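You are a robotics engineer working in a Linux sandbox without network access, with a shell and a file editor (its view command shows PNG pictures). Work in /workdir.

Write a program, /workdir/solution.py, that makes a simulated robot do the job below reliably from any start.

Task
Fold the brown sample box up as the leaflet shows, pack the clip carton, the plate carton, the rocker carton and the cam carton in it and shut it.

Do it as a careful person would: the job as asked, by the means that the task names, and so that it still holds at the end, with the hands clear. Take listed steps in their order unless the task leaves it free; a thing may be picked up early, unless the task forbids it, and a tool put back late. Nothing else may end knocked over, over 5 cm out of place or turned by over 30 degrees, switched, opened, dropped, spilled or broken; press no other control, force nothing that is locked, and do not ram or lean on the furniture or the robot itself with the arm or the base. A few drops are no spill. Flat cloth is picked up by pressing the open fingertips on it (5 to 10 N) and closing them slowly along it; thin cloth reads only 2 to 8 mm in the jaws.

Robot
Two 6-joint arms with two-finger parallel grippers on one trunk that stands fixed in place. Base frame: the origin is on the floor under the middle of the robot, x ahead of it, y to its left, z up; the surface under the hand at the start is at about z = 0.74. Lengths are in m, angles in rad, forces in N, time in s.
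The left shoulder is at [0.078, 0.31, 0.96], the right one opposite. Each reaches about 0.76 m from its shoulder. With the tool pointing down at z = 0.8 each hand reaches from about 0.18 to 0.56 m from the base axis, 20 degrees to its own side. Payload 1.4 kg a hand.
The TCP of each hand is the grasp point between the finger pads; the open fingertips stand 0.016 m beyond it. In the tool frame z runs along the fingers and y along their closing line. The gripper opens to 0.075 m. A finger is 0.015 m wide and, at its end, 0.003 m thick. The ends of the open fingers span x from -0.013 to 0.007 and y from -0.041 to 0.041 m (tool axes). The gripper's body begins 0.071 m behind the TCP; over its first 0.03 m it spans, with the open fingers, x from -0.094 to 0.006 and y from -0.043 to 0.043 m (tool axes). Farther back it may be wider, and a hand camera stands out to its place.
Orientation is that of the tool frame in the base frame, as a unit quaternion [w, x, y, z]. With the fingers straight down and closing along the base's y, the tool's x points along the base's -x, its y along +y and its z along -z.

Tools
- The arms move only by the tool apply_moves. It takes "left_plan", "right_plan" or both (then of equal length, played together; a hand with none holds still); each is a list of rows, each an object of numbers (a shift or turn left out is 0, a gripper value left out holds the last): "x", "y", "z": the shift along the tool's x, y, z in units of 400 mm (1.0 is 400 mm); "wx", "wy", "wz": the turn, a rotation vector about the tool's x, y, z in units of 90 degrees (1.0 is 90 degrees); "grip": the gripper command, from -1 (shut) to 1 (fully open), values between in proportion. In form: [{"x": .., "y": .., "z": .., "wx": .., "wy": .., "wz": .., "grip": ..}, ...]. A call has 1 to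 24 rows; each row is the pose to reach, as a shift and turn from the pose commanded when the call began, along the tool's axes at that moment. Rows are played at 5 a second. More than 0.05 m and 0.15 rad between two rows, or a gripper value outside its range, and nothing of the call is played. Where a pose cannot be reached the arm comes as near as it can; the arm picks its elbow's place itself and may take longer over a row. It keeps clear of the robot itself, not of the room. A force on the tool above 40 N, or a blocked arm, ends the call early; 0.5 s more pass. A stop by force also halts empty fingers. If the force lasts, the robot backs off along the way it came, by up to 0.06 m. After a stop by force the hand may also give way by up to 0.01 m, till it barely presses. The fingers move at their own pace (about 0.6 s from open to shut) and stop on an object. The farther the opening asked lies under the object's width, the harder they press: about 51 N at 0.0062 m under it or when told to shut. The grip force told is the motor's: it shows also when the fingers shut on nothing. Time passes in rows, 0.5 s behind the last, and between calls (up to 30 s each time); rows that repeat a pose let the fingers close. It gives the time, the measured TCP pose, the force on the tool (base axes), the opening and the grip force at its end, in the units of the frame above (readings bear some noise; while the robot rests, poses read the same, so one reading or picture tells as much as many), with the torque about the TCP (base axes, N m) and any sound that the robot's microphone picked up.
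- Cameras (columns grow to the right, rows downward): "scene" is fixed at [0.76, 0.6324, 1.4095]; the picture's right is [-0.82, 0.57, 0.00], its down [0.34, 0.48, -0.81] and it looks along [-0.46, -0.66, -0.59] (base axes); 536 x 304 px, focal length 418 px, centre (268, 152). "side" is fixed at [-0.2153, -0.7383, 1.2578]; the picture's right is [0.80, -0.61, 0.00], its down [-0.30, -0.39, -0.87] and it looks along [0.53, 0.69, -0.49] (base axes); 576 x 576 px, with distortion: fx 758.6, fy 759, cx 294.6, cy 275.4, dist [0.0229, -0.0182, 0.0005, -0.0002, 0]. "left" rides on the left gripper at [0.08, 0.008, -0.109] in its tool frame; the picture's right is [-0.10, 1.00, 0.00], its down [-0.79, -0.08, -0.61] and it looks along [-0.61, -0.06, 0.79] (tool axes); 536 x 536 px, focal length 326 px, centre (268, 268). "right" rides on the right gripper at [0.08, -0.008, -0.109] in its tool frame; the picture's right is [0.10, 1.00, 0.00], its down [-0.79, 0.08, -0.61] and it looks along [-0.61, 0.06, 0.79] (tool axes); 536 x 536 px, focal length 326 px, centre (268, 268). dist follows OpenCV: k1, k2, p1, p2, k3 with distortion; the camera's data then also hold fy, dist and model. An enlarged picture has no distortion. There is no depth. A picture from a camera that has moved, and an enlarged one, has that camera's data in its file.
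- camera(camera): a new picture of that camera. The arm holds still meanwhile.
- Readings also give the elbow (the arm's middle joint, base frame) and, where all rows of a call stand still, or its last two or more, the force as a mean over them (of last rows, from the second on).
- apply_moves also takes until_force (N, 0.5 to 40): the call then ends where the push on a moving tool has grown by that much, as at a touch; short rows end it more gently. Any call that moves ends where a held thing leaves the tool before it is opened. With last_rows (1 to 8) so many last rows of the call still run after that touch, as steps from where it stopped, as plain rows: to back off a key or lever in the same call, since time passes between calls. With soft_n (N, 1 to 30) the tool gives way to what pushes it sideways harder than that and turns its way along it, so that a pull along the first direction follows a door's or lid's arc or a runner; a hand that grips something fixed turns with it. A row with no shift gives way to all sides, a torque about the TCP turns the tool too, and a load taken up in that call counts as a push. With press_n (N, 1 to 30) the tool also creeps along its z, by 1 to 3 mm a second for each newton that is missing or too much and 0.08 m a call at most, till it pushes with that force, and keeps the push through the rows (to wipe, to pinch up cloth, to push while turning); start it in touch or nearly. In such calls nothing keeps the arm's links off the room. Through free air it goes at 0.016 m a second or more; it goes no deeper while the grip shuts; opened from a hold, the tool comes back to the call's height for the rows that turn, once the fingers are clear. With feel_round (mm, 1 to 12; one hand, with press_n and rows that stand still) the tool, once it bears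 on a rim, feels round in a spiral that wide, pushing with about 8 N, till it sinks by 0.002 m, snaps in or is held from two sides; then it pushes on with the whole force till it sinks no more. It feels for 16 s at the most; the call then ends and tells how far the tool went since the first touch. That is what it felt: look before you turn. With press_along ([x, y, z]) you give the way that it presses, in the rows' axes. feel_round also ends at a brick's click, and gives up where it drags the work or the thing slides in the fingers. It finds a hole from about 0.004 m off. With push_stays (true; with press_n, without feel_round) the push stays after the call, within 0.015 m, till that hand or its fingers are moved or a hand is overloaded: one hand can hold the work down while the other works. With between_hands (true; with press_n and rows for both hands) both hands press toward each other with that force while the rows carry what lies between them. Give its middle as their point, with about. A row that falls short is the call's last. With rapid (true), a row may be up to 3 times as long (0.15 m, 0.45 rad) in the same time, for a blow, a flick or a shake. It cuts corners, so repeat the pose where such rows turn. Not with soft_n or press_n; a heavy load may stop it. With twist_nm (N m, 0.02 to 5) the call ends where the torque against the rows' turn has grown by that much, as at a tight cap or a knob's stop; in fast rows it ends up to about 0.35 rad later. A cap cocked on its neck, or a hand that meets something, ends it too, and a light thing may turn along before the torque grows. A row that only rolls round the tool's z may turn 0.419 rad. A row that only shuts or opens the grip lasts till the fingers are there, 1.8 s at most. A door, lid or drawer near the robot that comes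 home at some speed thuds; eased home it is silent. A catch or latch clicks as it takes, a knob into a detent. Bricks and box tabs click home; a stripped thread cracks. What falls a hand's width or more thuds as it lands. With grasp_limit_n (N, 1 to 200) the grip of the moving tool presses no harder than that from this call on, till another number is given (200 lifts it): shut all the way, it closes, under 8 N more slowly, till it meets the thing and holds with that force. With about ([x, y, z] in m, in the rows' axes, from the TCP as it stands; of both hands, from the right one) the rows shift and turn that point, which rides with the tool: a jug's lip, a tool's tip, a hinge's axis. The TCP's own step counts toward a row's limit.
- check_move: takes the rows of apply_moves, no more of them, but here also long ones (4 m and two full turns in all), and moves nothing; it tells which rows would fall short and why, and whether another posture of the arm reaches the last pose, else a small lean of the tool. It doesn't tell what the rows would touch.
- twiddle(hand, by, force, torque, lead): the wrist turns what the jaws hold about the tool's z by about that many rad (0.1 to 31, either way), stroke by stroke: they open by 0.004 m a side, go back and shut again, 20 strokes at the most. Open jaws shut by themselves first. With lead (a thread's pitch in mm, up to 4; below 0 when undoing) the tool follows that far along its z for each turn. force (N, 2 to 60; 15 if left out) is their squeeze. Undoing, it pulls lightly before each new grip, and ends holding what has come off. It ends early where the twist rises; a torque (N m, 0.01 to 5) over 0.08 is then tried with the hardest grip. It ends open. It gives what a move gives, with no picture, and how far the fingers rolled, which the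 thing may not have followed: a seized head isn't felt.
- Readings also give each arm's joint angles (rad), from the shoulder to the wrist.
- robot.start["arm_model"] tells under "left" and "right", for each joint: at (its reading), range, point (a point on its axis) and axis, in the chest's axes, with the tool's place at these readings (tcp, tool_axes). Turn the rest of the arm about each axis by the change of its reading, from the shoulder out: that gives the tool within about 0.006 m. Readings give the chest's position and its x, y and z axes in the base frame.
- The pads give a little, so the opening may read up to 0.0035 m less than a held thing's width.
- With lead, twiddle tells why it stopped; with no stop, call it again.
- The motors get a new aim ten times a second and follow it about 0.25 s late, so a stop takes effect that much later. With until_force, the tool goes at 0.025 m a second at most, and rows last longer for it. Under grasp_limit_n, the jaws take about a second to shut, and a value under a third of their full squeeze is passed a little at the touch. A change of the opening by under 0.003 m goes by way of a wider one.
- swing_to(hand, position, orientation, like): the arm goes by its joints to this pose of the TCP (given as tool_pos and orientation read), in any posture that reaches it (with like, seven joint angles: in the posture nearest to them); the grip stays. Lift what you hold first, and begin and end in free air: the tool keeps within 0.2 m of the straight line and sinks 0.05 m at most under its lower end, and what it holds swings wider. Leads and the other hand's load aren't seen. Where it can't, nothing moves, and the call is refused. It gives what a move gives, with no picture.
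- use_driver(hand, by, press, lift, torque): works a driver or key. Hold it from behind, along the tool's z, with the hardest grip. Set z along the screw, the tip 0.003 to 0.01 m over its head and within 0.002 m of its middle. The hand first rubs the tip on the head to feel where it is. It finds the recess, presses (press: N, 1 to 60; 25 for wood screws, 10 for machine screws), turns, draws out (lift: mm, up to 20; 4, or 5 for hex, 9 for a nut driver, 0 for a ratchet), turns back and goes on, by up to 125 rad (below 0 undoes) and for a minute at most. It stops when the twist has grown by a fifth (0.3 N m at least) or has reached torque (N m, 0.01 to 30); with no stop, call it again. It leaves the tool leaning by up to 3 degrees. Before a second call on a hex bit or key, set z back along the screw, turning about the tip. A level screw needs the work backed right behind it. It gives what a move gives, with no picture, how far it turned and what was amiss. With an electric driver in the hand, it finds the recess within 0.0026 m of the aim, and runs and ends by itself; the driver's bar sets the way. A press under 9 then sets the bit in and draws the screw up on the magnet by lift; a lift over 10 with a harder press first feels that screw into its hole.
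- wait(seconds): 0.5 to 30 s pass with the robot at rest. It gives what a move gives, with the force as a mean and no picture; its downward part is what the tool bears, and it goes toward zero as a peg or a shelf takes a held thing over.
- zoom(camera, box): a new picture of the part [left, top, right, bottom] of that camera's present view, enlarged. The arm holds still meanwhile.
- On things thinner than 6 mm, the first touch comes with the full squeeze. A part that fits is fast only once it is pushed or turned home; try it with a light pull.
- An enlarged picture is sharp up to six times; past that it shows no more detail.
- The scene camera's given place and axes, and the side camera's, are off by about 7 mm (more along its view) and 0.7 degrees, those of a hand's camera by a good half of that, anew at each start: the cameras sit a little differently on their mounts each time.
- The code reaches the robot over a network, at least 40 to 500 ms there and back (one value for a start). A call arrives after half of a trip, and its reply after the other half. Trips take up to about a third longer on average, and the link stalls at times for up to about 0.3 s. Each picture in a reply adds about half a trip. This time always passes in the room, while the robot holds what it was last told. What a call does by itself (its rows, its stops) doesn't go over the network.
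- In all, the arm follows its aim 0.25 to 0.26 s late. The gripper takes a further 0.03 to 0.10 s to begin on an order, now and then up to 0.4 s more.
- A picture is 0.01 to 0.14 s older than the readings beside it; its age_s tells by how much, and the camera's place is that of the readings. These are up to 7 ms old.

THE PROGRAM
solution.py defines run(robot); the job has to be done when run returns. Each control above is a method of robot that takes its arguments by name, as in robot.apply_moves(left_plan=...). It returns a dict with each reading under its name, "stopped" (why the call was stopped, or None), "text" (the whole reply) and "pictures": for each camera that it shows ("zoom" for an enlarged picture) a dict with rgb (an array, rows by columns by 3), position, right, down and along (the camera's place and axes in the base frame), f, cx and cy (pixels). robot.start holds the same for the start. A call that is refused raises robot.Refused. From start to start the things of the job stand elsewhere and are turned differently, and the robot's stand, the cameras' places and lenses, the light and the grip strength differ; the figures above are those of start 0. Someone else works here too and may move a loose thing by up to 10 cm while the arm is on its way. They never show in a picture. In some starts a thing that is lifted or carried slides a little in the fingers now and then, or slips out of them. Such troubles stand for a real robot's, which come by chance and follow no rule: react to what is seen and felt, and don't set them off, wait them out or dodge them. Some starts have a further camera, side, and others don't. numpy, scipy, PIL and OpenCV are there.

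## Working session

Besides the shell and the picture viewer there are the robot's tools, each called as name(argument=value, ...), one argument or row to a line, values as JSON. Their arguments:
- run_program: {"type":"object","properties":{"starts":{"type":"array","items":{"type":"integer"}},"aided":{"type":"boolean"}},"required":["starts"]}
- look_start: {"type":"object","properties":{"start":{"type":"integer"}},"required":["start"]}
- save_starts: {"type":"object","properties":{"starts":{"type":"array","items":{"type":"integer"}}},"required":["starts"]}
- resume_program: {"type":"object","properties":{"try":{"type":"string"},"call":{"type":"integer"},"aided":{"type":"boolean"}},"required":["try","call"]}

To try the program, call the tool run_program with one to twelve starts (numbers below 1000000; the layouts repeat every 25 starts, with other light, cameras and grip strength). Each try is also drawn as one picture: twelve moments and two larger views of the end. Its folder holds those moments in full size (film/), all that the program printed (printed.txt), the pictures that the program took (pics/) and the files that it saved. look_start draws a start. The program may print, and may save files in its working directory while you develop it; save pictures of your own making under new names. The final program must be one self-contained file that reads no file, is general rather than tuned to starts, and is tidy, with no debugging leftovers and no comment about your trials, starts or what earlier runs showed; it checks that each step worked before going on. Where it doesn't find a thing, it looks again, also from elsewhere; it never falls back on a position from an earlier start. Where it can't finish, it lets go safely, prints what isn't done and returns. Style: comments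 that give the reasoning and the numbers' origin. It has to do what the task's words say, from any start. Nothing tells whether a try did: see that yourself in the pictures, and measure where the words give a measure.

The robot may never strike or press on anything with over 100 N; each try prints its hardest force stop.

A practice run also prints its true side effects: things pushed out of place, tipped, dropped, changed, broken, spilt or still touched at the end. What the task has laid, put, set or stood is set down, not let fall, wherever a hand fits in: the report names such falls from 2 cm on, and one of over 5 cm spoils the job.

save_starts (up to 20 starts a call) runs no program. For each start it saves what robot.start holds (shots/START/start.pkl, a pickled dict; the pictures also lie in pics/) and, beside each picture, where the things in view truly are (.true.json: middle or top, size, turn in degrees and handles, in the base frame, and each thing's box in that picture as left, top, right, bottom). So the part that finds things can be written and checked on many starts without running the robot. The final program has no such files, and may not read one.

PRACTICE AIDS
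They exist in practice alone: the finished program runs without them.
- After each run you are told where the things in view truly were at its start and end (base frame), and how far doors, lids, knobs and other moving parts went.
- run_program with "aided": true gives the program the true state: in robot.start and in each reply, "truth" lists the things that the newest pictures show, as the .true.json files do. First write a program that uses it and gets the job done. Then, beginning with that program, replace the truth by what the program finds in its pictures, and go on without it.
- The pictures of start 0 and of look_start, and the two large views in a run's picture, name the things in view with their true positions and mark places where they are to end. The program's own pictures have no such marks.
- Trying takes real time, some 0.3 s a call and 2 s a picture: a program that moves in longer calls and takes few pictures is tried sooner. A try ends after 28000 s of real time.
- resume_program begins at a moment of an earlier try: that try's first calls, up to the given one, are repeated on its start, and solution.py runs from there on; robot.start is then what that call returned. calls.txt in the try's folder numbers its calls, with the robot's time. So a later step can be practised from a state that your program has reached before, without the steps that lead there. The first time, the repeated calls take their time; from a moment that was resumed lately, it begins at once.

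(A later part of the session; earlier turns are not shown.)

```bash
cd /workdir && cat src/70_job.py
```

```text
# ---------------------------------------------------------------- doing a step

class Mover:
    """Takes the arms through free air."""

    def __init__(self, robot):
        self.rig, self.scene = Rig(robot), Scene()
        self.arms = self.rig.arms
        self.planner = Planner(self.arms, self.scene)

    def swing(self, side, *goals):
        """Take an arm to the first of these postures that it has a clear way to."""
        route = next(filter(None, (self.planner.route(side, goal) for goal in goals)), None)
        if route is None:
            raise Setback(f"no clear way for the {side} arm")
        for q in route:
            self.rig.swing(side, q)

    def make_room(self, side, needed):
        """Take an arm aside if it is near these balls of the other one."""
        if between(self.arms[side].balls[None], needed)[0] < 0.04:
            rests = self.planner.rests(side)
            room = np.minimum(between(balls(side, rests, FULL_GAP), needed) - 0.03,
                              self.planner.free_room(side, rests, FULL_GAP))
            self.swing(side, *rests[np.argsort(-np.minimum(room, 0.03), kind="stable")[:3]])

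    def sweep_of(self, side, frames, keys):
        """The balls of an arm on its way to these keys and at them."""
        q = joints_for(side, np.array([self.arms[side].pose] + [frame @ k.T for frame in frames for k in keys]))
        return balls(side, np.vstack([np.linspace(q[0], q[1], 5)[1:], q[2:]]), FULL_GAP)

    def approach(self, side, frame, first):
        if first.grip < self.arms[side].grip:
            self.rig.set_grip(side, first.grip)
        self.swing(side, self.arms[side].aim(frame, first))
        self.rig.set_grip(side, first.grip)

    def let_go(self, working=None):
        """After a stop: set a carton down, take the force off, open the jaws and lift the low hands and the working one clear."""
        def gently(arm, T, gap, **options):
            with contextlib.suppress(Setback):
                self.rig.play({arm.side: [(T, gap)]}, 12, **options)

        for arm in self.arms.values():
            if arm.holds_carton:
                gently(arm, pose(p=Z * (TABLE + CARTON[2] * MM - arm.pose[2, 3])) @ arm.command, 0, until_force=8)
        heights = {arm: max(TABLE + 0.125, arm.pose[2, 3] + 0.06) for arm in sorted(self.arms.values(), key=lambda arm: -arm.gap)
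                   if arm.pose[2, 3] < TABLE + (0.21 if arm.side == working else 0.1)}
        for arm in heights:
            gently(arm, arm.reading, arm.grip)
        # One arm may bar the other's way up, so each gets several turns.
        for arm, gap in [(arm, FULL_GAP if arm.gap > 6 else 12) for arm in heights] * 3:
            if arm.pose[2, 3] < heights[arm] - 0.025:
                gently(arm, arm.command, gap)
                gently(arm, pose(p=Z * (heights[arm] - arm.pose[2, 3])) @ arm.command, gap)
        for side in SIDES:
            with contextlib.suppress(Setback):
                self.make_room(side, self.arms[OTHER[side]].balls)


class Hands:
    """Both hands at work on one step."""

    FRICTION = 0.45  # of card on this table

    def __init__(self, mover, eyes, step, plan):
        self.mover, self.rig, self.eyes, self.step, self.plan = mover, mover.rig, eyes, step, plan
        self.frame, self.side, self.helper, self.pressing = mover.scene.box, plan.side, OTHER[plan.side], {}
        self.earlier_clicks, self.begun = self.rig.clicks, False

    @property
    def clicked(self):
        return self.rig.clicks > self.earlier_clicks

    @property
    def carton(self):
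        return inv(self.frame) @ self.mover.scene.cartons[self.step.name]

    def perform(self):
        """Do the step. False if a close look has shown that it must be planned anew."""
        side, way = (self.helper, self.plan.helps[0]) if self.plan.helps else (self.side, self.plan.way)
        self.mover.make_room(OTHER[side], self.mover.sweep_of(side, self.frame @ self.step.moves, [k for _, k in outline_of(way)]))
        self.arrive(side, way)
        if self.step.name not in CARTON_COLOURS:
            self.eyes.box_from(self.eyes.picture(side))
        elif not self.eyes.confirm(side, self.step.name):
            return False
        if self.plan.helps:
            self.put_down(side, way)
            self.arrive(self.side, self.plan.way)
        self.begun = True
        self.step.run(self)
        if self.pressing:
            self.mover.make_room(self.side, self.sweep(self.helper, self.pressing[self.helper], "above"))
            self.let_up()
        return True

    def sweep(self, side, way, *phases):
        return self.mover.sweep_of(side, [self.frame], [k for phase, k in outline_of(way) if phase in phases or not phases])

    def arrive(self, side, way):
        self.mover.approach(side, self.frame, way.phases["above"][0])

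    def go(self, phase, pace=25, **options):
        self.rig.go(self.frame, {self.side: self.plan.way.phases[phase]}, pace, **options)

    def revise(self):
        """Make the keys anew, after the step has changed its numbers."""
        self.plan = self.plan._replace(way=self.step.way(*self.plan.way.style)._replace(style=self.plan.way.style))

    def swing(self, phase):
        self.mover.swing(self.side, self.rig.arms[self.side].aim(self.frame, self.plan.way.phases[phase][-1]))

    def expect_gap(self, least, most=FULL_GAP):
        if not least <= self.rig.arms[self.side].gap <= most:
            raise Setback(f"the {self.step.name} is not in the jaws")

    def miss(self, phase, helping=False):
        """By how much (mm) the working hand, or the helping one, misses the last key of a phase."""
        side, way = (self.helper, self.pressing[self.helper]) if helping else (self.side, self.plan.way)
        k = way.phases[phase][-1]
        return (apply(inv(self.frame) @ self.rig.arms[side].pose, k.at) - apply(k.T, k.at)) / MM

    def expect_at(self, phase, within, helping=False):
        if np.linalg.norm(self.miss(phase, helping)) > within:
            raise Setback(f"the fingers did not get to their place ({phase})")

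    def make_up_for(self, phase):
        """From here on, lead the hand sideways by as much as it trails now."""
        self.frame = self.frame @ pose(p=-np.clip(self.miss(phase), -6, 6) * (MM, MM, 0))

    def put_down(self, side, way):
        self.pressing[side], (above,), (down,) = way, *way.phases.values()
        if down.grip < above.grip:
            self.rig.go(self.frame, {side: [above._replace(T=down.T)]}, 15)
            self.rig.go(self.frame, {side: [raised(down, 0)] * 3}, 6, grasp_limit_n=30)
        else:
            self.rig.go(self.frame, {side: [raised(down, 10)]})
        self.rig.go(self.frame, {side: [raised(down, 0), down._replace(force=down.force / 4), down]}, 6)

    def press(self, which):
        """The helping hand takes up one of its parts."""
        self.let_up()
        self.arrive(self.helper, self.plan.helps[which])
        self.put_down(self.helper, self.plan.helps[which])

    def bear_down(self, side, force):
        """A hand goes on from where it is until it pushes down with this force. If the robot stops it first, that is as good."""
        arm = self.rig.arms[side]
        lead = wind_up(side, arm.q, -np.clip(force - arm.force[2], 0, 14) * Z, arm.reading[:3, 3])
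        with contextlib.suppress(Setback):
            self.rig.play({side: [(chain(side, joints_for(side, arm.command) + lead)[2], arm.grip)] * 2}, 7)

    def let_up(self):
        keys = {side: [raised(down, 0), *[above._replace(T=down.T)] * 4, above]
                for side, way in self.pressing.items() for (above,), (down,) in [way.phases.values()]}
        self.pressing = {}
        if keys:
            self.rig.go(self.frame, keys, 15)

    def dismiss(self, *phases):
        """The helping hand lets go and gets out of the way of these phases."""
        self.let_up()
        self.mover.make_room(self.helper, self.sweep(self.side, self.plan.way, *phases))

    def drag(self):
        self.put_down(self.side, self.plan.way)
        self.take_along({side: way.phases["down"][0] for side, way in self.pressing.items()})
        self.let_up()

    def take_along(self, downs):
        """Keep to these keys while their frame makes the step's move.

        The soft arms trail by centimetres, so they are led by the friction to expect and then by what is still missing.
        """
        def reached(side):
            return apply(inv(self.frame) @ self.rig.arms[side].pose, downs[side].at)

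        def along(side, part):
            k = downs[side]
            pull = -self.FRICTION * k.force[2] * unit(goals[side] - starts[side])
            return k._replace(T=pose(p=leads[side]) @ blend(np.eye(4), move, part) @ k.T, force=k.force + pull)

        move, starts = self.step.moves[-1], {side: reached(side) for side in downs}
        goals, leads = {side: apply(move, start) for side, start in starts.items()}, dict.fromkeys(downs, np.zeros(3))
        for parts in (np.linspace(0, 1, 5), [1], [1], [1]):
            self.rig.go(self.frame, {side: [along(side, part) for part in parts] for side in downs}, 8)
            missing = {side: (goals[side] - reached(side)) * (1, 1, 0) for side in downs}
            slipped_off = reached(self.side)[2] < starts[self.side][2] - 0.012
            if slipped_off or not 0.003 < max(map(np.linalg.norm, missing.values())) < 0.05:
                break
            leads = {side: leads[side] + missing[side] for side in downs}
        self.frame = self.frame @ pose(p=-np.mean(list(missing.values()), 0)) @ move
        self.rig.go(self.frame, {side: [k] for side, k in downs.items()}, 10)


# ---------------------------------------------------------------- where to put things

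def effort(box, place):
    """How far it is from one place of the box to another, with a turn counted as the way of the blank's ends."""
    return np.dot(apart(box, place), (1, 0.2))


class Layout:
    """Finds places on the table for the box and the cartons."""

    BOX_PLACES = np.array([on_table(*place) for place in itertools.product(
        np.arange(0.26, 0.61, 0.02), np.arange(-0.3, 0.25, 0.03), range(-70, 31, 10))])[::2]
    CARTON_SPOTS = np.array([(x, y, TABLE) for x in np.arange(0.24, 0.68, 0.015) for y in np.arange(-0.5, 0.5, 0.015)])

    def __init__(self, planner):
        self.planner, self.scene = planner, planner.scene
        self.barred = []  # places that the box would not go to, or had to leave
        self.failures = []  # the names of the steps that have failed since the last one that was done

    def is_stuck(self, name):
        """Whether the jaws keep failing on a carton, so that it has to be got at in another way."""
        return self.failures.count(name) >= 3

    def free_places(self):
        """The places at which the box would lie on the table and clear of all that is to stay as it is."""
        def placed(points):
            return points @ np.swapaxes(boxes[:, :3, :3], 1, 2) + boxes[:, None, :3, 3]

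        boxes = np.array([box for box in self.BOX_PLACES if all(effort(box, place) > 0.025 for place in self.barred)])
        ground, rim = self.scene.ground, placed(rim_points(np.eye(4), self.scene.folds)[::4])
        to_robot = np.minimum(block_distance(rim, *BEAM), np.hypot(rim[..., 0], rim[..., 1]) - COLUMN_RADIUS)
        clear = np.minimum(ground.distance(rim), to_robot).min(1) > 0.008
        return boxes[clear & (ground.on_table(placed(np.outer((0.06, 0, -0.13), Y))) > (0.03, 0.05, 0.02)).all(1)]

    def place_for(self, steps):
        """A place for the box at which the first of these steps can be done, and as many as may be after it."""
        def merit(place, room_of):
            total, ease = 0, 1
            for step in steps:
                ease = min(ease, np.interp(room_of(step, place), (0, ROOM_NEEDED, 2 * ROOM_NEEDED, ROOM_WANTED), (0, 0.08, 0.8, 1)))
                total += ease
                if ease < 0.1:
                    break
            return total / (1 + effort(self.scene.box, place))

        def alone(step, place):
            rated = [self.planner.rate(step.choice, side, step, place, [step.folds], step.keeps_off) for side in SIDES]
            return max([-1, *rated[0].room, *rated[1].room])

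        # Planning the helping hand is slow, so it is left for the places that the working hand likes.
        steps = steps[:1] + list({step.name: step for step in steps[1:]}.values())
        places = self.free_places()
        hopes, merits = np.array([merit(place, alone) for place in places]), np.zeros(len(places))
        for i in np.argsort(-hopes):
            if hopes[i] <= 1.1 * merits.max() or np.count_nonzero(merits > 0.7) > 20:
                break
            merits[i] = merit(places[i], lambda step, place: self.planner.plan(step, place).room)
        if not merits.any():
            raise Setback(f"the {steps[0].name} is out of reach wherever the box lies")
        return places[merits.argmax()]

    def planned(self, steps):
        """Those of some steps that can be done, with their plans; the tight ones last."""
        tight = []
        for step in steps:
            plan = self.planner.plan(step, self.scene.box)
            if plan.room > ROOM_NEEDED:
                yield step, plan
            elif plan.room > 0:
                tight.append((step, plan))
        yield from tight

    def slides_toward(self, goal):
        """Slides with their plans that take the box to a goal, or only a part of the way."""
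        folds, move = self.scene.folds, inv(self.scene.box) @ goal
        kinds = [Shift] * bool(max(folds["left side"], folds["right side"]) > Shift.STANDING) + [Slide] * (not is_locked(folds))
        return self.planned(kind(folds, blend(np.eye(4), move, part)) for kind in kinds for part in (1, 0.7, 0.5, 0.35, 0.2))

    def zone(self, step, plan, box):
        """Centres and radii of balls that fill the space which a step takes up just above the table."""
        parts = [(plan.side, plan.way)] + [(OTHER[plan.side], way) for way in plan.helps]
        keys = [(side, stacked([k for _, k in outline_of(way)])) for side, way in parts]
        centres = np.vstack([balls(side, joints_for(side, box @ move @ k.T), k.gap) for side, k in keys for move in step.moves])
        centres, radii = centres.reshape(-1, 3), np.tile(RADII, len(centres))
        if step.name == "box":
            rim = np.vstack([rim_points(box @ blend(*step.moves, part), step.folds)[::3] for part in np.linspace(0.25, 1, 4)])
            centres, radii = np.vstack([centres, rim]), np.r_[radii, np.full(len(rim), 0.008)]
        low = centres[:, 2] - radii < TABLE + 0.03
        return centres[low], radii[low]

    def moves_of(self, name, merit_of):
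        """Steps with their plans that take a carton to free spots on the table, the best spots first."""
        scene, spots = self.scene, self.CARTON_SPOTS
        source, others = scene.cartons[name], [(9, 9, 9)] + [T[:3, 3] for other, T in scene.cartons.items() if other != name]
        here, to_box = inv(scene.box) @ source, distance_to(footprint(scene.panels))

        def grip_room(carton):
            return self.planner.plan(Carry(scene.folds, name, carton, carton), scene.box).room

        def room(points):
            return np.minimum.reduce([scene.ground.on_table(points), scene.ground.clearance(points),
                                      sample(to_box, cells_of(points)), cdist(points, others).min(1) - 0.035])

        def reach(points):
            return np.min([np.linalg.norm((points - base)[..., :2], axis=-1) for base in ARM_BASE.values()], 0)

        spots = spots[room(spots) > 0.045]
        awkward = np.maximum(abs(reach(spots) - 0.35) - 0.1, 0) + 0.1 * np.linalg.norm(spots - source[:3, 3], axis=1)
        merits = merit_of(spots) + np.minimum(room(spots), 0.07) - awkward
        spots = [spots[i] for i in np.argsort(-merits) if np.isfinite(merits[i])]
        spots = spots[:30:3] + spots[30::1 + len(spots) // 30]
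        targets = (inv(scene.box) @ on_table(*spot[:2], yaw) for spot in spots for yaw in (0, -45, 45))
        carries = (Carry(scene.folds, name, here, target) for target in targets if grip_room(target) > 2 * ROOM_NEEDED)
        drags = (Drag(scene.folds, name, here, apply(inv(scene.box), spot), scene.box)
                 for spot in sorted(spots, key=lambda spot: np.linalg.norm(spot - source[:3, 3]) + 3 * max(reach(spot), 0.48))
                 if reach(spot) < reach(source[:3, 3]) - 0.03 and room(np.linspace(source[:3, 3], spot, 12)[3:]).min() > 0.025)
        return self.planned(itertools.chain(() if self.is_stuck(name) or grip_room(here) < 0 else carries, drags))

    def cleared(self, step, plan):
        """A step with its plan, or first a move for a carton that is in its way; None if there is no room for that."""
        def merit_of(spots):
            room = (cdist(spots[:, :2], centres[:, :2]) - radii).min(1)
            return np.where(room > 0.04, np.minimum(room, 0.12), -np.inf)

        centres, radii = self.zone(step, plan, self.scene.box)
        blocking = [name for name, carton in self.scene.cartons.items()
                    if name not in self.scene.packed and carton_distance(centres, radii, carton).min(initial=1) < 0.003]
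        return next((move for name in blocking for move in self.moves_of(name, merit_of)), None) if blocking else (step, plan)

    def box_move(self, suits):
        """The first move toward a near place for the box that suits."""
        places = sorted(self.free_places(), key=lambda place: effort(self.scene.box, place))[10::8]
        return next(filter(None, (self.cleared(*slide) for place in filter(suits, places) for slide in self.slides_toward(place))), None)

    def away_from(self, names, by):
        """The first move toward a place at which the box is this much farther from some cartons."""
        def distance(place):
            return cdist(rim_points(place, self.scene.folds), [self.scene.cartons[name][:3, 3] for name in names]).min()

        return self.box_move(lambda place: distance(place) > distance(self.scene.box) + by) if names else None

    def tidying(self, name):
        """A move for a packed carton that is in the way of the lid or of the cartons to come, if there is one."""
        folds, carton, slot = self.scene.folds, self.scene.packed[name], self.scene.slots[name]
        corners = apply(carton, CARTON_CORNERS) / MM
        steps = [Nudge(folds, name, carton, wall) for wall, most in PACKING_SPACE.items() if (corners @ PANELS[wall].out).max() > most]
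        astray = abs(wrap(place_of(carton)[2], 180)) > 15 or (abs(carton - slot)[:2, 3] > SLOT_PLAY).any()
        if astray and (steps or len(self.scene.packed) < len(SLOTS)) or corners[:, 2].max() > WALL:
            steps.append(Carry(folds, name, carton, slot))
        return next(self.planned(steps), None)

    def packing(self):
        """The next move toward having all the cartons in the box."""
        scene, packed = self.scene, self.scene.packed
        slots = [slot for name, slot in scene.slots.items() if name not in packed]

        def stowing(name, source, box=scene.box):
            steps = [Carry(scene.folds, name, inv(box) @ source, slot) for slot in slots]
            return min(((step, self.planner.plan(step, box)) for step in steps), key=lambda move: move[1].cost)

        def nearness(spots):
            return -np.linalg.norm(spots - scene.box[:3, 3], axis=-1) / 2

        loose = sorted(scene.cartons.keys() - packed.keys(), key=lambda name: -nearness(scene.cartons[name][:3, 3]))
        if not loose:
            raise Setback("not found: " + ", ".join(scene.missing))
        for least in (ROOM_NEEDED, 0):
            for name in loose:
                step, plan = stowing(name, scene.cartons[name])
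                if plan.room > least and not self.is_stuck(name):
                    return step, plan
            for name in loose:
                for step, plan in itertools.islice(self.moves_of(name, nearness), 25):
                    if isinstance(step, Drag) or stowing(name, scene.box @ step.target)[1].room > 2 * ROOM_NEEDED:
                        return step, plan
        # Else the box is moved to where the carton can be put in, or at last out of the way that it has to be drawn along.
        for least in (2 * ROOM_NEEDED, ROOM_NEEDED / 2):
            if move := self.box_move(lambda place: stowing(loose[0], scene.cartons[loose[0]], place)[1].room > least):
                return move
        if move := self.away_from(loose[:1], 0.08):
            return move
        raise Setback("out of reach: " + ", ".join(loose))


# ---------------------------------------------------------------- the job

class Job:
    MOST_STEPS, MOST_SETBACKS = 130, 6  # about 55 steps are usual

    def __init__(self, robot):
        self.mover = Mover(robot)
        self.scene, self.planner = self.mover.scene, self.mover.planner
        self.eyes, self.layout = Eyes(self.mover), Layout(self.planner)
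        self.place, self.slack, self.tidied, self.has_bearings = None, dict(FLAT), [], False

    def options(self, steps):
        """Ways to get on with the first of these steps: on the spot, or after sliding the box."""
        here = self.planner.plan(steps[0], self.scene.box)
        if here.room > ROOM_NEEDED:
            yield steps[0], here
        if self.place is None or self.planner.plan(steps[0], self.place).room < ROOM_NEEDED:
            self.place = self.layout.place_for(steps)
        if effort(self.scene.box, self.place) > 0.01 or here.room < 0:
            yield from self.layout.slides_toward(self.place)
        if here.room > 0:
            yield steps[0], here

    def choose(self, steps):
        if isinstance(steps[0], Shut):
            for name in self.scene.packed:
                if self.tidied.count(name) < 3 and (move := self.layout.tidying(name)):
                    self.tidied.append(name)
                    return move
            for name in self.scene.missing:
                self.eyes.search_for(name)
            if len(self.scene.packed) < len(CARTON_COLOURS):
                return self.layout.packing()
        for step, plan in self.options(steps):
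            if move := self.layout.cleared(step, plan):
                return move
        # A carton that is in the way may lie too close to the box for the fingers to get round it.
        if move := self.layout.away_from(self.scene.cartons.keys() - self.scene.packed.keys(), 0.03):
            self.bar(self.scene.box)
            return move
        raise Setback(f"there is no room to work on the {steps[0].name}")

    def bar(self, place):
        self.layout.barred.append(place)
        self.place = None

    def attempt(self, step, plan):
        """Do a step, and see what has come of it."""
        scene, before, hands, done = self.scene, self.scene.box, Hands(self.mover, self.eyes, step, plan), False
        self.layout.failures.append(step.name)
        try:
            if not hands.perform():
                return
            done, self.layout.failures = True, []
        except Setback as setback:
            print(f"Setback at the {step.name}: {setback}")
            self.mover.let_go(plan.side if hands.begun else None)
        guesses = []
        if step.name in scene.cartons:
            places = [scene.cartons[step.name], scene.box @ step.target]
            scene.cartons[step.name] = places[done]
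            self.eyes.look_at_carton(step.name, places[not done], blend(*places, 0.5))
        elif hands.begun:
            guesses.append(numbers_of(scene.box, scene.folds))
            scene.folds.update(step.result)
            scene.move_box(scene.box @ step.moves[-1])
            if step.sprung:
                # Until a look tells better, the arms keep clear of where the card would have sprung to.
                guesses.append(numbers_of(scene.box, scene.folds))
                scene.folds.update(step.sprung)
        if step.name in PANELS and not self.eyes.alarmed:
            self.slack[step.name] = min(self.slack[step.name] + 1.5 * step.final, 9)
        if not self.eyes.alarmed and (not done or isinstance(step, (Ear, Roll, Shut))):
            self.planner.tried.append((step.name, plan.side, plan.way.style))
        if step.name not in CARTON_COLOURS or step.name in scene.packed or not done:
            self.eyes.look_at_box(guesses, list(step.result) if hands.begun else [])
        if step.name not in CARTON_COLOURS or len(scene.packed) == len(SLOTS) or not done:
            self.eyes.look_inside()
        if step.name not in PANELS:
            # The noise of a look must not reopen a fold that has passed.
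            scene.folds.update({name: angle for name, angle in step.folds.items() if abs(angle - scene.folds[name]) < 3})
        if step.name == "box" and done and effort(before, scene.box) < effort(*step.moves) / 4:
            self.bar(before @ step.moves[-1])

    def work(self):
        self.layout.failures = []
        if self.has_bearings:
            self.eyes.look_at_box([], loose(self.scene.folds))
        else:
            self.eyes.get_bearings()
            self.has_bearings = True
        for _ in range(self.MOST_STEPS):
            if steps := agenda(self.scene.folds, self.slack):
                self.attempt(*self.choose(steps))

    def finish(self):
        """Take the hands away, and tell what is left undone."""
        self.mover.let_go()
        for side in SIDES:
            with contextlib.suppress(Setback):
                self.mover.swing(side, self.planner.rests(side)[4])
        left = [f"the {name} is not packed" for name in CARTON_COLOURS if name not in self.scene.packed]
        left += dict.fromkeys(f"the {step.name} is not folded home" for step in agenda(self.scene.folds, self.slack))
        print("Not done: " + "; ".join(left) if left else "The box is folded, packed and shut.")


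def run(robot):
    job = Job(robot)
    try:
        for _ in range(Job.MOST_SETBACKS):
            try:
                job.work()
                break
            except Setback as setback:
                print(f"Setback: {setback}")
                job.mover.let_go()
    finally:
        job.finish()
```

```bash
cd /workdir && cat src/65_scene.py src/20_box.py
```

```text
# ---------------------------------------------------------------- looking

def lookouts(arm):
    """Some thousand postures from which a hand's camera looks down at the table."""
    low, high = (-1.3, -0.6, 0.6, math.pi - 1.1, -0.8, -1.9), (1.3, 1.3, 2.7, math.pi + 0.5, 0.8, 1.9)
    q = np.random.default_rng(0).uniform(low, high, (30000, 6))
    q[:, 3] -= q[:, 1] + q[:, 2]  # what was drawn is the hand's whole pitch
    x, _, z = chain(arm.side, q)[2][:, :3, 3].T
    return q[(joint_room(q) > 0.1) & (x > 0.2) & (z > TABLE + 0.1) & (z < TABLE + 0.42)]


class Scene:
    """What is known of the things on the table."""

    def __init__(self):
        self.ground, self.box, self.folds, self.cartons = Unknown, on_table(0.4, 0, 0), dict(FLAT), {}

    @property
    def packed(self):
        """The cartons that lie in the box, with their poses in its frame."""
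        local = {name: inv(self.box) @ carton for name, carton in self.cartons.items()}
        return {name: T for name, T in local.items() if is_locked(self.folds) and lies_inside(T)}

    @property
    def slots(self):
        """A place in the box for each carton, so that those which are packed lie nearest to theirs."""
        packed, slots = self.packed, [pose(p=np.array((*slot, CARD)) * MM) for slot in SLOTS]
        return min((dict(zip(CARTON_COLOURS, order)) for order in itertools.permutations(slots)),
                   key=lambda places: sum(apart(places[name], carton)[0] for name, carton in packed.items()))

    @property
    def missing(self):
        return [name for name in CARTON_COLOURS if name not in self.cartons]

    @property
    def panels(self):
        return folded(self.box, self.folds)

    @property
    def shape(self):
        return Shape(numbers_of(self.box, self.folds))

    def move_box(self, box):
        self.cartons.update({name: box @ T for name, T in self.packed.items()})
        self.box = box


class Eyes:
    """Takes the hands' cameras to where they see best, and keeps the scene up to date."""

    def __init__(self, mover):
        self.mover, self.arms, self.scene = mover, mover.arms, mover.scene
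        self.lookouts = {side: lookouts(arm) for side, arm in self.arms.items()}
        self.alarmed = False

    def picture(self, side):
        self.mover.rig.call("wait", seconds=0.5)  # a swing ends before the arm is at rest, and pictures are up to 0.14 s old
        picture = self.mover.rig.call("camera", camera=side)["pictures"][side]
        return View(self.arms[side], self.arms[OTHER[side]], picture)

    def in_sight(self, side, points):
        """For each lookout: which points it has in the clear part of its picture, and where its camera is."""
        arm = self.arms[side]
        cameras = arm.camera_pose(self.lookouts[side])
        pixels, depths = arm.project(cameras, points)
        aside, row = abs(pixels[..., 0] - arm.centre[0]), pixels[..., 1]
        steep = unit(cameras[:, None, :3, 3] - points)[..., 2] > 0.5
        return (depths > 0.1) & (aside < 255) & (row > 12) & (row < FINGERTIP_ROW + aside / 4) & steep, cameras[:, :3, 3]

    def look_from(self, side, merits, target=None):
        """A view from the best lookout that the arm can get to."""
        postures = self.lookouts[side][np.argsort(-merits)[:1500]]
        postures = postures[self.mover.planner.free_room(side, postures, FULL_GAP, alone=True) > 0.025]
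        for q in postures[:20]:
            try:
                needed = balls(side, np.linspace(self.arms[side].q, q, 5)[1:], FULL_GAP)
                if target is not None:
                    needed = np.vstack([needed, needed[-1:] + 0.7 * (target - needed[-1, 0])])
                self.mover.make_room(OTHER[side], needed)
                self.mover.swing(side, q)
                return self.picture(side)
            except Setback:
                self.mover.let_go()
        raise Setback(f"the {side} camera can't get a view")

    def survey(self):
        """Views that together cover all within reach."""
        spots = np.array([(x, y, TABLE) for x in np.arange(0.2, 0.9, 0.05) for y in np.arange(-0.7, 0.75, 0.05)])
        spots = spots[np.hypot(spots[:, 0], np.maximum(abs(spots[:, 1]) - 0.25, 0)) < 0.87]
        views, wanted = [], np.ones(len(spots))
        for side in SIDES * 3:
            self.mover.rig.set_grip(side, 4)
            sight = self.in_sight(side, spots)[0]
            views.append(self.look_from(side, sight @ wanted))
            wanted *= 1 - 0.8 * sample(views[-1].free, views[-1].pixels(spots))
        return views

    def align(self, views, matches):
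        """Take the newest views into the calibration, first roughly and then ever more finely."""
        scene, new = self.scene, views[len(matches):]
        for reach in (24, 12, 5, 3):
            shifts = [view.offset(scene.panels, 80) if reach == 24 else 0 for view in new]
            found = [view.match(scene.box, FLAT, reach, shift) for view, shift in zip(new, shifts)]
            scene.box = calibrate(self.arms, views, matches + found, scene.box, reach / 6)
        matches += found

    def calibrating_views(self):
        """Find the blank, and learn the arms' errors from many views of it."""
        scene, views, matches = self.scene, self.survey(), []
        scene.box, share = find_box(views, FLAT, range(-180, 180, 6))
        if share < 0.3:
            raise Setback("the blank is not in sight")
        self.align(views, matches)
        scene.ground = Ground(views, scene.box, scene.panels)
        rim = np.vstack(scene.panels)[::3]
        for side in SIDES:
            sight, places = self.in_sight(side, rim[rim[:, 0] > 0.17])
            good = np.minimum(sight.mean(1), 0.6) * 20 - 10 * np.maximum(places[:, 2] - TABLE - 0.3, 0)
            for _ in range(10):
                # The less a posture is like the earlier ones, the more it tells.
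                novelty = cdist(self.lookouts[side], [view.q for view in views if view.arm.side == side], "seuclidean",
                                V=self.lookouts[side].var(0)).min(1)
                views.append(self.look_from(side, good + novelty))
                self.align(views, matches)
        scene.box = calibrate(self.arms, views, [view.match(scene.box, FLAT, 3) for view in views], scene.box, 0.5)
        if sum(scene.shape.doubt(view) > 0.2 for view in views) > 1:
            raise Setback("the views of the blank disagree; it may have been moved")
        return views

    def get_bearings(self):
        scene = self.scene
        for arm in self.arms.values():
            arm.set_errors(USUAL_ERRORS)
        views = self.calibrating_views()
        scene.cartons = {name: carton for name in CARTON_COLOURS if (carton := find_carton(views, name, scene.panels)) is not None}
        for name in scene.missing:
            self.search_for(name)
        own_things = scene.panels + [apply(carton, 1.4 * CARTON_CORNERS) for carton in scene.cartons.values()]
        scene.ground = Ground(views, scene.box, own_things)

    def views_of(self, points, most, steepness=2):
        """Ever more views of some points, each from another direction; steepness is the worth of one from straight above."""
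        middle, views = points.mean(0), []
        sights = {side: self.in_sight(side, points) for side in SIDES}
        while len(views) < most:
            merits = {}
            for side, (sight, places) in sights.items():
                directions, earlier = unit(places - middle), [-Z] + [unit(view.camera[:3, 3] - middle) for view in views]
                novelty = np.minimum(cdist(directions, earlier).min(1), 0.7)
                effort = 8 * np.linalg.norm(places - middle, axis=1) + 0.2 * abs(self.lookouts[side] - self.arms[side].q).max(1)
                merits[side] = 10 * sight.mean(1) + 4 * novelty + steepness * directions[:, 2] - effort
            side = max(SIDES, key=lambda side: merits[side].max())
            views.append(self.look_from(side, merits[side], middle))
            yield views

    def look_at_box(self, guesses, unsure):
        """Look from ever more sides until the box's place and the angles of the unsure panels are known."""
        scene = self.scene
        corners = dict(zip(PANELS, scene.shape.placed(SLABS)))
        points = np.vstack([own[::4] for own in corners.values()] + [corners[name] for name in unsure[:1] * 4])
        guesses = [numbers_of(scene.box, scene.folds), *guesses]
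        enough = np.r_[0.0012, 0.0012, 0.5, [2.5 if name in unsure[:1] else np.inf for name in PANELS]]
        for views in itertools.islice(self.views_of(points[points[:, 0] > BEAM[1, 0]], 5), 1, None):
            numbers, spread = fit_shape(views, guesses, unsure)
            shape = Shape(numbers)
            doubt = np.mean([shape.doubt(view) for view in views])
            if doubt < 0.08 and (spread < enough).all():
                break
            if doubt > 0.08:
                guesses += [numbers, numbers_of(find_box(views, shape.folds, numbers[2] + np.arange(-60, 61, 6))[0], shape.folds)]
                unsure = list(dict.fromkeys(unsure + loose(shape.folds)))
        if doubt > 0.25 or spread[:2].max() > 0.004:
            scene.move_box(find_box(self.survey(), scene.folds, range(-180, 180, 6))[0])
            raise Setback("the box doesn't look as it should")
        scene.move_box(shape.box)
        scene.folds = shape.folds
        self.note_cartons(views)

    def note_cartons(self, views):
        """Bring up to date the loose cartons that these views show, and forget those whose places are bare."""
        cartons = self.scene.cartons
        for name in cartons.keys() - self.scene.packed.keys():
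            found, spot = find_carton(views, name, self.scene.panels, cartons[name]), apply(cartons[name], CARTON_CORNERS * (0.6, 0.6, 1))
            if found is not None:
                cartons[name] = found
            elif any(view.sees(spot).all() and sample(np.float32(view.table), view.pixels(spot)).mean() > 0.6 for view in views):
                self.look_at_carton(name)

    def look_inside(self):
        """Bring the packed cartons up to date, if the lid leaves them in sight."""
        if self.scene.folds["back wall"] + self.scene.folds["lid"] < 110:
            for name in self.scene.packed:
                self.look_at_carton(name)

    def look_at_carton(self, name, *other_places):
        """Look for a carton where it should be, then at the other places, then everywhere."""
        scene = self.scene
        for near in (scene.cartons[name], *other_places):
            for views in self.views_of(apply(near, CARTON_CORNERS * (3, 4, 1)), 3, 20 if name in scene.packed else 2):
                if (found := find_carton(views[-1:], name, scene.panels, near)) is not None:
                    scene.cartons[name] = found
                    if name in scene.packed:
                        # Measured from the box in the same view, its place is free of the arm's error.
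                        scene.cartons[name] = scene.box @ inv(self.shape_in(views[-1]).box) @ found
                    return
        del scene.cartons[name]
        self.search_for(name)

    def search_for(self, name):
        """Look over the whole table, and closer at whatever has a carton's colour."""
        for spot in spots_of(self.survey(), name)[:4]:
            near = on_table(*spot, 0)
            for views in self.views_of(apply(near, CARTON_CORNERS * (3, 4, 1)), 2):
                if (found := find_carton(views, name, self.scene.panels, near)) is not None:
                    self.scene.cartons[name] = found
                    return

    def shape_in(self, view):
        """The box, folded about as is known, at the place where one view shows it."""
        folds = self.scene.folds
        give = [4 if name in loose(folds) else 0.01 for name in PANELS]
        return Shape(refine([view], numbers_of(self.scene.box, folds), np.r_[0.008, 0.008, 2, give], (14, 6, 3))[0])

    def box_from(self, view):
        """Where the box lies for a hand that is just above its work. It has to be about where it was seen before."""
        shape = self.shape_in(view)
        alarmed = apart(shape.box, self.scene.box)[0] > 0.011 or shape.doubt(view) > 0.15
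        # A second alarm right after the box was looked at again is this one view's fault.
        self.alarmed = alarmed and not self.alarmed
        if self.alarmed:
            raise Setback("the box has been moved")
        return self.scene.box if alarmed else shape.box

    def confirm(self, side, name):
        """Look at a carton from just above, and tell whether it lies near enough to where it was for the plan to hold."""
        scene = self.scene
        carton, found = scene.cartons[name], find_carton([self.picture(side)], name, scene.panels, scene.cartons[name])
        if found is None:
            raise Setback(f"the {name} is gone")
        scene.cartons[name] = min(found, found @ pose(rot(Z * math.pi)), key=lambda T: apart(carton, T)[1])
        self.alarmed = np.greater(apart(carton, scene.cartons[name]), np.multiply((0.012, 12 * DEG), 1 + self.alarmed)).any()
        return not self.alarmed


# ---------------------------------------------------------------- the box

# The blank as measured in the hand cameras' pictures, in mm. Its frame lies on the table under the middle
# of the base, with y toward the front wall and x toward the left side. A panel has a parent, the direction
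# in which it leads away from its crease, where the crease and its far edge lie in that direction, and an outline.
Panel = namedtuple("Panel", "parent out crease edge outline")
CARD = 3.0
HALF_BASE, WALL, LID = 76.5, 45.0, 143.0


def make_panels():
    def both_halves(*half):
        return np.array(half + tuple((-x, y) for x, y in half[::-1]))

    panels = {
        "base": Panel(None, Y, 0, 0, both_halves((76.5, -76.5), (76.5, 76.5))),
        "front wall": Panel("base", Y, 76.5, 121.5, both_halves((76.5, 76.5), (78, 82), (78, 121.5))),
        "wall top": Panel("front wall", Y, 121.5, 128.5, both_halves((73.2, 121.5), (73.2, 128.5))),
        "inner wall": Panel("wall top", Y, 128.5, 170.5, both_halves(
            (73.2, 128.5), (70.5, 170.5), (59, 170.5), (57, 173.5), (27, 173.5), (25, 170.5))),
        "back wall": Panel("base", -Y, 76.5, 121.5, both_halves((76.5, -121.5), (76.5, -76.5))),
        "lid": Panel("back wall", -Y, 121.5, 264.5, both_halves((72.3, -264.5), (72.3, -121.5))),
        "lid flap": Panel("lid", -Y, 264.5, 301, both_halves((55.7, -301), (67.3, -264.5))),
    }
    for name, s in (("left", 1), ("right", -1)):
        def mirrored(*corners):
            return (np.array(corners) * (s, 1))[::s]

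        side = name + " side"
        panels[side] = Panel("base", s * X, 76.5, 121.5, mirrored(
            (76.5, -73.5), (121.5, -73.5), (121.5, 73.5), (76.5, 73.5)))
        panels[name + " front ear"] = Panel(side, Y, 73.5, 131.5, mirrored(
            (79.6, 73.5), (119.5, 73.5), (119.5, 110.6), (110, 131.5), (79.6, 131.5)))
        panels[name + " back ear"] = Panel(side, -Y, 73.5, 125, mirrored(
            (79.6, -73.5), (79.6, -125), (110, -125), (119.5, -105.5), (119.5, -73.5)))
        panels[name + " lid wing"] = Panel("lid", s * X, 72.3, 109.3, mirrored(
            (72.3, -257.3), (109.3, -243.3), (109.3, -168.5), (102, -155.5), (94, -142), (87.7, -134.8),
            (80.5, -129.7), (72.3, -128)))
    return panels


PANELS = make_panels()
FLAT = dict.fromkeys(PANELS, 0.0)
STOPS_SQUARE = ("left side", "right side", "front wall", "wall top", "back wall", "lid")  # these go no farther than 90 degrees


def is_locked(folds):
    """A front wall that isn't locked springs back to some 50 degrees."""
    return folds["front wall"] > 80


def is_shut(folds):
    return folds["back wall"] + folds["lid"] > 174


def loose(folds):
    """The panels that have been bent and can still move."""
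    return [name for name in PANELS if folds[name] > 5 and (not is_locked(folds) or "lid" in name or name == "back wall")]


def hidden(folds):
    """The panels that can't be seen for others."""
    names = ["wall top", "inner wall", "left front ear", "right front ear"] * bool(is_locked(folds))
    return names + ["left back ear", "right back ear", "left lid wing", "right lid wing", "lid flap"] * bool(is_shut(folds))


def panel_poses(folds):
    """For each panel, the pose that takes it from the flat blank to where these fold angles put it."""
    poses = {None: np.eye(4)}
    for name, panel in PANELS.items():
        hinge = (panel.out * panel.crease + Z * CARD / 2) * MM
        axis = np.array([panel.out[1], -panel.out[0], 0])
        poses[name] = poses[panel.parent] @ turned(hinge, axis * folds[name] * DEG)
    del poses[None]
    return poses


def box_distance(points, folds):
    """How far points in the box frame lie from the panels that stand up."""
    distance = np.full(points.shape[:-1], 1.0)
    for name, T in panel_poses(folds).items():
        if T[2, 2] < cos(8):
            outline = PANELS[name].outline
            low, high = np.r_[outline.min(0), 0] * MM, np.r_[outline.max(0), CARD] * MM
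            distance = np.minimum(distance, block_distance(apply(inv(T), points), low, high))
    return distance


def slab(outline, low, high):
    """The corners (m) of a plate with this outline (mm), first its lower face and then its upper one."""
    return np.array([np.c_[outline, np.full(len(outline), z)] for z in (low, high)]) * MM


SLABS = {name: slab(panel.outline, 0, CARD) for name, panel in PANELS.items()}


def edge_points(corners):
    """Points about 5 mm apart along a slab's edges, each with a second one a little farther along its edge."""
    pairs = []
    for a, b in zip(corners.reshape(-1, 3), np.roll(corners, -1, 1).reshape(-1, 3)):
        n = int(np.linalg.norm(b - a) / 0.005)
        pairs += [a + (i + 0.5) / n * (b - a) + np.outer((0, MM), unit(b - a)) for i in range(n)]
    return np.array(pairs)


EDGES = {name: edge_points(corners) for name, corners in SLABS.items()}


def folded(box, folds, points=SLABS):
    """Each panel's corners, or other points of it, as they lie in the room."""
    return [apply(box @ T, points[name].reshape(-1, 3)) for name, T in panel_poses(folds).items()]


CARTON = np.array([54.0, 42.0, 20.0])
SLOTS = ((-32, -33), (32, -33), (32, 25), (-32, 25))  # they leave room for the fingers, the wings and the flap
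SLOT_PLAY = (0.009, 0.011)  # how far off its slot a carton may lie while others are still to come
PACKING_SPACE = {"left side": 67, "right side": 67, "front wall": 58}  # beyond it, a wing or the flap would land on a carton
CARTON_CORNERS = slab(np.array([(1, 1), (1, -1), (-1, -1), (-1, 1)]) * CARTON[:2] / 2, 0, CARTON[2]).reshape(-1, 3)
# A carton that has been dropped may stand on its side or on its end.
STANDING = [pose(rot(X * 90 * DEG), np.array([0, 10, 21]) * MM), pose(rot(Y * 90 * DEG), np.array([-10, 0, 27]) * MM)]


def lies_inside(carton):
    """Whether a pose in the box frame is on the base."""
    return abs(carton[:2, 3]).max() < HALF_BASE * MM


def carton_distance(centres, radii, carton):
    return block_distance(apply(inv(carton), centres), CARTON_CORNERS.min(0), CARTON_CORNERS.max(0)) - radii
```

```bash
cd /workdir && sed -n '/^def carton_/,$p' src/60_sight.py | head -150; grep -n "^def \|^class " src/60_sight.py
```

```text
9:def ramp(values, low, high):
13:def sample(image, pixels):
17:def fill(mask, pixels, value=1):
23:def sum_over(mask, image):
27:class View:
130:def rim_points(box, folds):
134:def misfit(views, matches, points):
140:def adjust(residuals, start, expected, spread, scale):
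159:def calibrate(arms, views, matches, box, scale):
183:def from_above(views, image_of, height=0.0):
191:def cells_of(points):
196:def footprint(solids):
203:def distance_to(mask):
207:def patches_of(mask, cells):
213:def find_box(views, folds, yaws):
225:class Unknown:
235:class Ground:
303:def climb(score, start, steps, rounds):
313:def hulls_of(mask):
321:def fit_carton(views, name, near, panels, posture):
347:def slip_of(view, name, held):
355:def spots_of(views, name):
361:def find_carton(views, name, panels, near=None):
```

```bash
cd /workdir && cat src/30_rig.py; cat exp/u.py; cat t68.py
```

```text
# ---------------------------------------------------------------- driving the arms

# One pose of a motion: the tool's pose, the opening expected and the one asked for (mm), and the force
# that the hand is to push with (N) at a point of the tool.
Key = namedtuple("Key", "T gap grip force at")


def key(R, point, place, gap, grip=None, force=(0, 0, 0), at=None):
    """The tool turned by R, with its point (mm, tool frame) at a place (mm)."""
    T = pose(R, (np.asarray(place, float) - R @ point) * MM)
    return Key(T, gap, gap if grip is None else grip, np.asarray(force, float),
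               np.asarray(point if at is None else at, float) * MM)


def stacked(keys):
    """Many keys as one whose fields are arrays."""
    return Key(*map(np.array, zip(*keys)))


def raised(k, height):
    """A key lifted by so many mm, with no force."""
    return k._replace(T=pose(p=Z * height * MM) @ k.T, force=np.zeros(3))


def facing(camera_side, lean=0.0, toward=None):
    """Tool axes with the fingers down and the camera toward a bearing, the hand leaning toward another."""
    x = heading(camera_side)
    tipped = rot(np.cross(Z, heading(camera_side if toward is None else toward)) * lean * DEG)
    return tipped @ np.array([x, np.cross(-Z, x), -Z]).T


def foremost(points, direction):
    """The point that lies farthest in a direction, or the mean of those within a millimetre or so of it."""
    weights = np.exp(points @ direction - (points @ direction).max())
    return weights @ points / weights.sum()


def lowest_corner(R, gap):
    return foremost(np.array([(x, s * (gap / 2 + 1.5), TIP) for x in (-7, 7) for s in (-1, 1)]), -R[2])


def finger_points(R, gap, height):
    """Points along the fingers' outer edges (mm, tool frame), up to so far above their lowest one."""
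    back = np.arange(0, 60, 2)
    points = np.vstack([np.c_[x, s * (gap / 2 + 2 + 0.2 * back), TIP - back] for x in (7 + 0 * back, -8 - 0.78 * back) for s in (-1, 1)])
    return points[points @ R[2] < (points @ R[2]).min() + height]


# An arm's errors, in rad and m. Rows: the joints' offsets, their sag per N m of load, the pose of the arm's stand,
# and that of the camera's mount. This type of arm leans back by a degree, and its wrist's joints are the soft ones.
USUAL_ERRORS = np.array([[0] * 6, [0, 0.6, 0.4, 8, 15, 15], [0, -18, 0, 0, 0, -1], [0] * 6]) / 1000
ERROR_SPREAD = np.array([[6, 16, 16, 36, 30, 40], [1, 1, 2, 5, 15, 70], [8, 6, 4, 2, 2, 2.5], [7, 6, 6, 3, 3, 6]]) / 1000


class Arm:
    """What is known of one arm: its last command, and how its true pose differs from the one it reads."""

    def __init__(self, side, start):
        self.side = side
        # The readings count some of the left arm's joints the other way, and have a dummy in third place.
        self.signs = np.array((-1, 1, 1, 1, -1, -1) if side == "left" else (1,) * 6)
        self.zeros = np.array((0, 0, 0, 0, math.pi / 2, 0))
        self.home = joints_for(side, pose(facing(180), ARM_BASE[side] + (0.3, 0, -0.11)))
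        self.set_errors(USUAL_ERRORS)
        self.read(start)
        self.command, self.grip = self.reading, self.gap
        picture = start["pictures"][side]
        axes = rot(rotvec(np.array([picture["right"], picture["down"], picture["along"]]).T))
        self.mount = inv(self.reading) @ pose(axes, picture["position"])
        self.focal, self.centre = picture["f"], np.array([picture["cx"], picture["cy"]]) - 0.5
        self.table_colours = []

    def read(self, reply):
        if self.side + "_joint angles" in reply:
            self.q = (np.delete(reply[self.side + "_joint angles"], 2) - self.zeros) * self.signs
            self.reading = chain(self.side, self.q)[2]
            self.gap = reply[self.side + "_opening"] / MM
            self.squeeze = reply[self.side + "_gripper_force"]
            self.force = np.array(reply[self.side + "_contact_force"])

    def set_errors(self, errors):
        """The stand's error counts from the home posture, where the robot's own readings are nearly right."""
        self.errors, self.stand = errors, np.eye(4)
        read, bent = chain(self.side, self.home)[2], self.true_pose(self.home)
        self.stand = pose(p=read[:3, 3]) @ nudge(errors[2]) @ pose(p=-bent[:3, 3])

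    def true_pose(self, q):
        offset, sag = self.errors[:2]
        return self.stand @ chain(self.side, q + offset + sag * weight_torques(self.side, q))[2]

    def camera_pose(self, q):
        return self.true_pose(q) @ self.mount @ nudge(self.errors[3])

    def project(self, camera, points):
        """Pixels and depths of points, seen from one pose of the hand's camera or from each of many."""
        local = (points - camera[..., None, :3, 3]) @ camera[..., :3, :3]
        return self.centre + self.focal * local[..., :2] / np.maximum(local[..., 2:], 0.01), local[..., 2]

    @property
    def pose(self):
        return self.true_pose(self.q)

    @property
    def balls(self):
        return balls(self.side, joints_for(self.side, self.pose), self.gap)

    @property
    def holds_carton(self):
        return self.grip < 1 and self.gap > CARTON[1] - 5

    def aim(self, frame, k):
        """The joint angles to command so that the tool truly takes a key and pushes as it says."""
        offset, sag = self.errors[:2]
        T = inv(self.stand) @ frame @ k.T
        q = joints_for(self.side, T)
        push = wind_up(self.side, q, k.force @ frame[:3, :3].T, dot(T[..., :3, :3], k.at[..., None, :]) + T[..., :3, 3])
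        return q - offset - sag * weight_torques(self.side, q) + push


class Rig:
    """The robot's calls. Rows count from the commanded pose, so that pose is kept track of here."""

    def __init__(self, robot):
        self.robot = robot
        self.arms = {side: Arm(side, robot.start) for side in SIDES}
        self.clicks = 0

    def call(self, name, **arguments):
        try:
            reply = getattr(self.robot, name)(**arguments)
        except self.robot.Refused as refusal:
            raise Setback(f"{name} was refused: {refusal}") from None
        for arm in self.arms.values():
            arm.read(reply)
        self.clicks += sum(line.count("click") for line in reply["text"].splitlines() if line.startswith("heard"))
        return reply

    def check(self, reply, patient=False):
        """Give up after a stop, unless card has only slid between the jaws. Any stop takes the push off both hands."""
        if reply["stopped"]:
            for arm in self.arms.values():
                arm.command, arm.grip = arm.reading, min(arm.grip, arm.gap)
            if not (patient and "left the tool" in reply["text"]):
                raise Setback(reply["stopped"])

    def swing(self, side, q):
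        """Go through free air by the joints. The pose is absolute, which also rights the tracked command."""
        arm, T = self.arms[side], chain(side, q)[2]
        x, y, z, w = Rotation.from_matrix(T[:3, :3]).as_quat().tolist()
        try:
            reply = self.call("swing_to", hand=side, position=T[:3, 3].tolist(), orientation=[w, x, y, z],
                              like=np.insert(q * arm.signs + arm.zeros, 2, 0).tolist())
        except Setback:
            self.play({side: [(T, arm.grip) for T in chain(side, np.linspace(arm.q, q, 12)[1:])[2]]}, 30)
        else:
            arm.command = T
            self.check(reply)

    def play(self, targets, pace, **options):
        """Take one hand or both through commanded poses with their openings, at most pace mm a row."""
        def rows_needed(A, a, B, b):
            distance, angle = apart(A, B)
            return math.ceil(max(distance / MM / pace, angle / 0.12, abs(b - a) / pace / 2, 1) - 0.001)

        def row(arm, T, grip):
            D = inv(arm.command) @ T
            numbers = np.r_[D[:3, 3] / 0.4, rotvec(D[:3, :3]) / (90 * DEG), np.clip(2 * grip / FULL_GAP - 1, -1, 1)]
            return dict(zip(("x", "y", "z", "wx", "wy", "wz", "grip"), numbers.tolist()))

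        def paced(moments):
            for before, after in zip(moments, moments[1:]):
                legs = [(*a, *b) for a, b in zip(before, after)]
                n = max(rows_needed(*leg) for leg in legs)
                yield from ([(blend(A, B, i / n), a + (b - a) * i / n) for A, a, B, b in legs] for i in range(1, n + 1))

        arms, ahead, stops = [self.arms[side] for side in targets], list(zip(*targets.values())), 0
        pushing = {side: [(arm.command, arm.grip)] for side, arm in self.arms.items()
                   if side not in targets and apart(arm.command, arm.reading)[0] > 0.02}
        while ahead:
            now = [(arm.command, arm.grip) for arm in arms]
            ahead = list(paced([now, *ahead]))
            plans = {arm.side + "_plan": [row(arm, *aim) for aim in track] for arm, track in zip(arms, zip(*ahead[:24]))}
            reply = self.call("apply_moves", **plans, **options)
            # A call whose reply names a row has ended before that row.
            played = min(map(int, re.findall(r"\brow (\d+)", reply["text"])), default=25) - 1
            for arm, aim in zip(arms, [now, *ahead[:played]][-1]):
                arm.command, arm.grip = aim
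            stops += bool(reply["stopped"])
            self.check(reply, stops < 4)
            if reply["stopped"] and pushing:
                self.play(pushing, 6)
            if "short by" in reply["text"]:
                # A command that is cut short by a little only takes a little off the push.
                if max(apart(arm.command, T)[0] for arm, (T, _) in zip(arms, ahead[-1])) < 0.02:
                    return
                raise Setback("a hand fell short")
            del ahead[:played]

    def go(self, frame, keys, pace=25, **options):
        """Take each hand that is named through its keys."""
        targets = {side: [(chain(side, self.arms[side].aim(frame, k))[2], k.grip) for k in own] for side, own in keys.items()}
        self.play(targets, pace, **options)

    def set_grip(self, side, grip):
        arm = self.arms[side]
        if abs(arm.grip - grip) > 3:
            self.play({side: [(arm.command, grip)]}, 40)



def where(h,tag):
    h.rig.call('camera',camera=h.side); t=TRUTH[h.step.name]; k=h.plan.way.phases['open'][0]; R=(h.frame@k.T)[:3,:3]; a=unit(np.cross(Z,R[:,1])); a*=np.sign(a@R[:,0]); A=np.array([a,np.cross(Z,a),Z])
    c=np.array(t['centre']); arm=h.rig.arms[h.side]
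    if tag=='near': h.c0,h.t0=c*(1,1,0)+(0,0,.74),arm.pose[:3,3]*(1,1,0)+(0,0,.74)
    OUT.append(f'{tag} c {ints(A@(c-h.c0)/MM)} t {ints(A@(arm.pose[:3,3]-h.t0)/MM)} F{arm.force[2]:.0f}')
OUT=[]; VAR=['A']
def go7(self,phase,pace=25,**k):
    if phase=='open' and VAR[0]=='B':
        self.frame=self.frame@pose(p=max(self.miss('lower')[2]+1,0)*MM*Z)
        self.rig.go(self.frame,{self.side:[raised(self.plan.way.phases['lower'][-1],0)]},8); where(self,'ease')
    if phase=='open' and VAR[0]=='C': pace=1
    _go(self,phase,pace,**k)
    if phase in('near','lower','open','leave'): where(self,phase)
Hands.go=go7
def work(self):
    self.eyes.get_bearings(); s=self.scene
    for lean,deep,var in itertools.product((45,30),(0,4),'ABC'):
        best=[]
        for n,c in s.cartons.items():
            here=inv(s.box)@c; st=Carry(s.folds,n,here,pose(p=-deep*MM*Z)@here); st.choice=st.ways((0,180,90,270),(0,),(lean,))
            p=self.planner.plan(st,s.box); best.append((p.cost,n,st,p))
        _,n,st,p=min(best,key=lambda b:b[0])
        if p.room<0: continue
        VAR[0]=var; OUT.clear()
        try: Hands(self.mover,self.eyes,st,p).perform()
        except Setback: self.mover.let_go(p.side)
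        log('X',lean,deep,var,p.side[0],' | '.join(OUT[1:])); self.eyes.look_at_carton(n)
Job.work=work
Job.finish=lambda self: None
"""t68.py RUN:CALL ... : replay the choice of the next move"""
from t40 import *
def job_at(run,call):
    P=at_call(run,call); j=Job.__new__(Job); j.scene,j.planner,j.layout=P.scene,P,Layout(P)
    j.place,j.slack,j.tidied=None,dict(FLAT),[]
    return j
def pl(T): x,y,a=place_of(T); return f'{x/MM:.0f},{y/MM:.0f},{a:.0f}'
if __name__=='__main__':
  for a in sys.argv[1:]:
    run,call=a.split(':'); j=job_at(run,int(call)); j.slack=dict.fromkeys(FLAT,1.5); t=time.time()
    steps=agenda(j.scene.folds,j.slack); print(a,pl(j.scene.box),{k:pl(v) for k,v in j.scene.cartons.items()},[(type(s).__name__,s.name) for s in steps[:3]],round(j.scene.folds['lid flap'],1))
    print(' here',[round(j.planner.plan(s,j.scene.box).room/MM) for s in steps[:3]])
    place=j.layout.place_for(steps); print(' place',pl(place),[round(j.planner.plan(s,place).room/MM) for s in steps[:3]])
    for s,p in j.layout.slides_toward(place): print('  ',type(s).__name__,pl(j.scene.box@s.moves[-1]),p.side,round(p.room/MM),p.way.style)
    print(' ',round(time.time()-t),'s')
```

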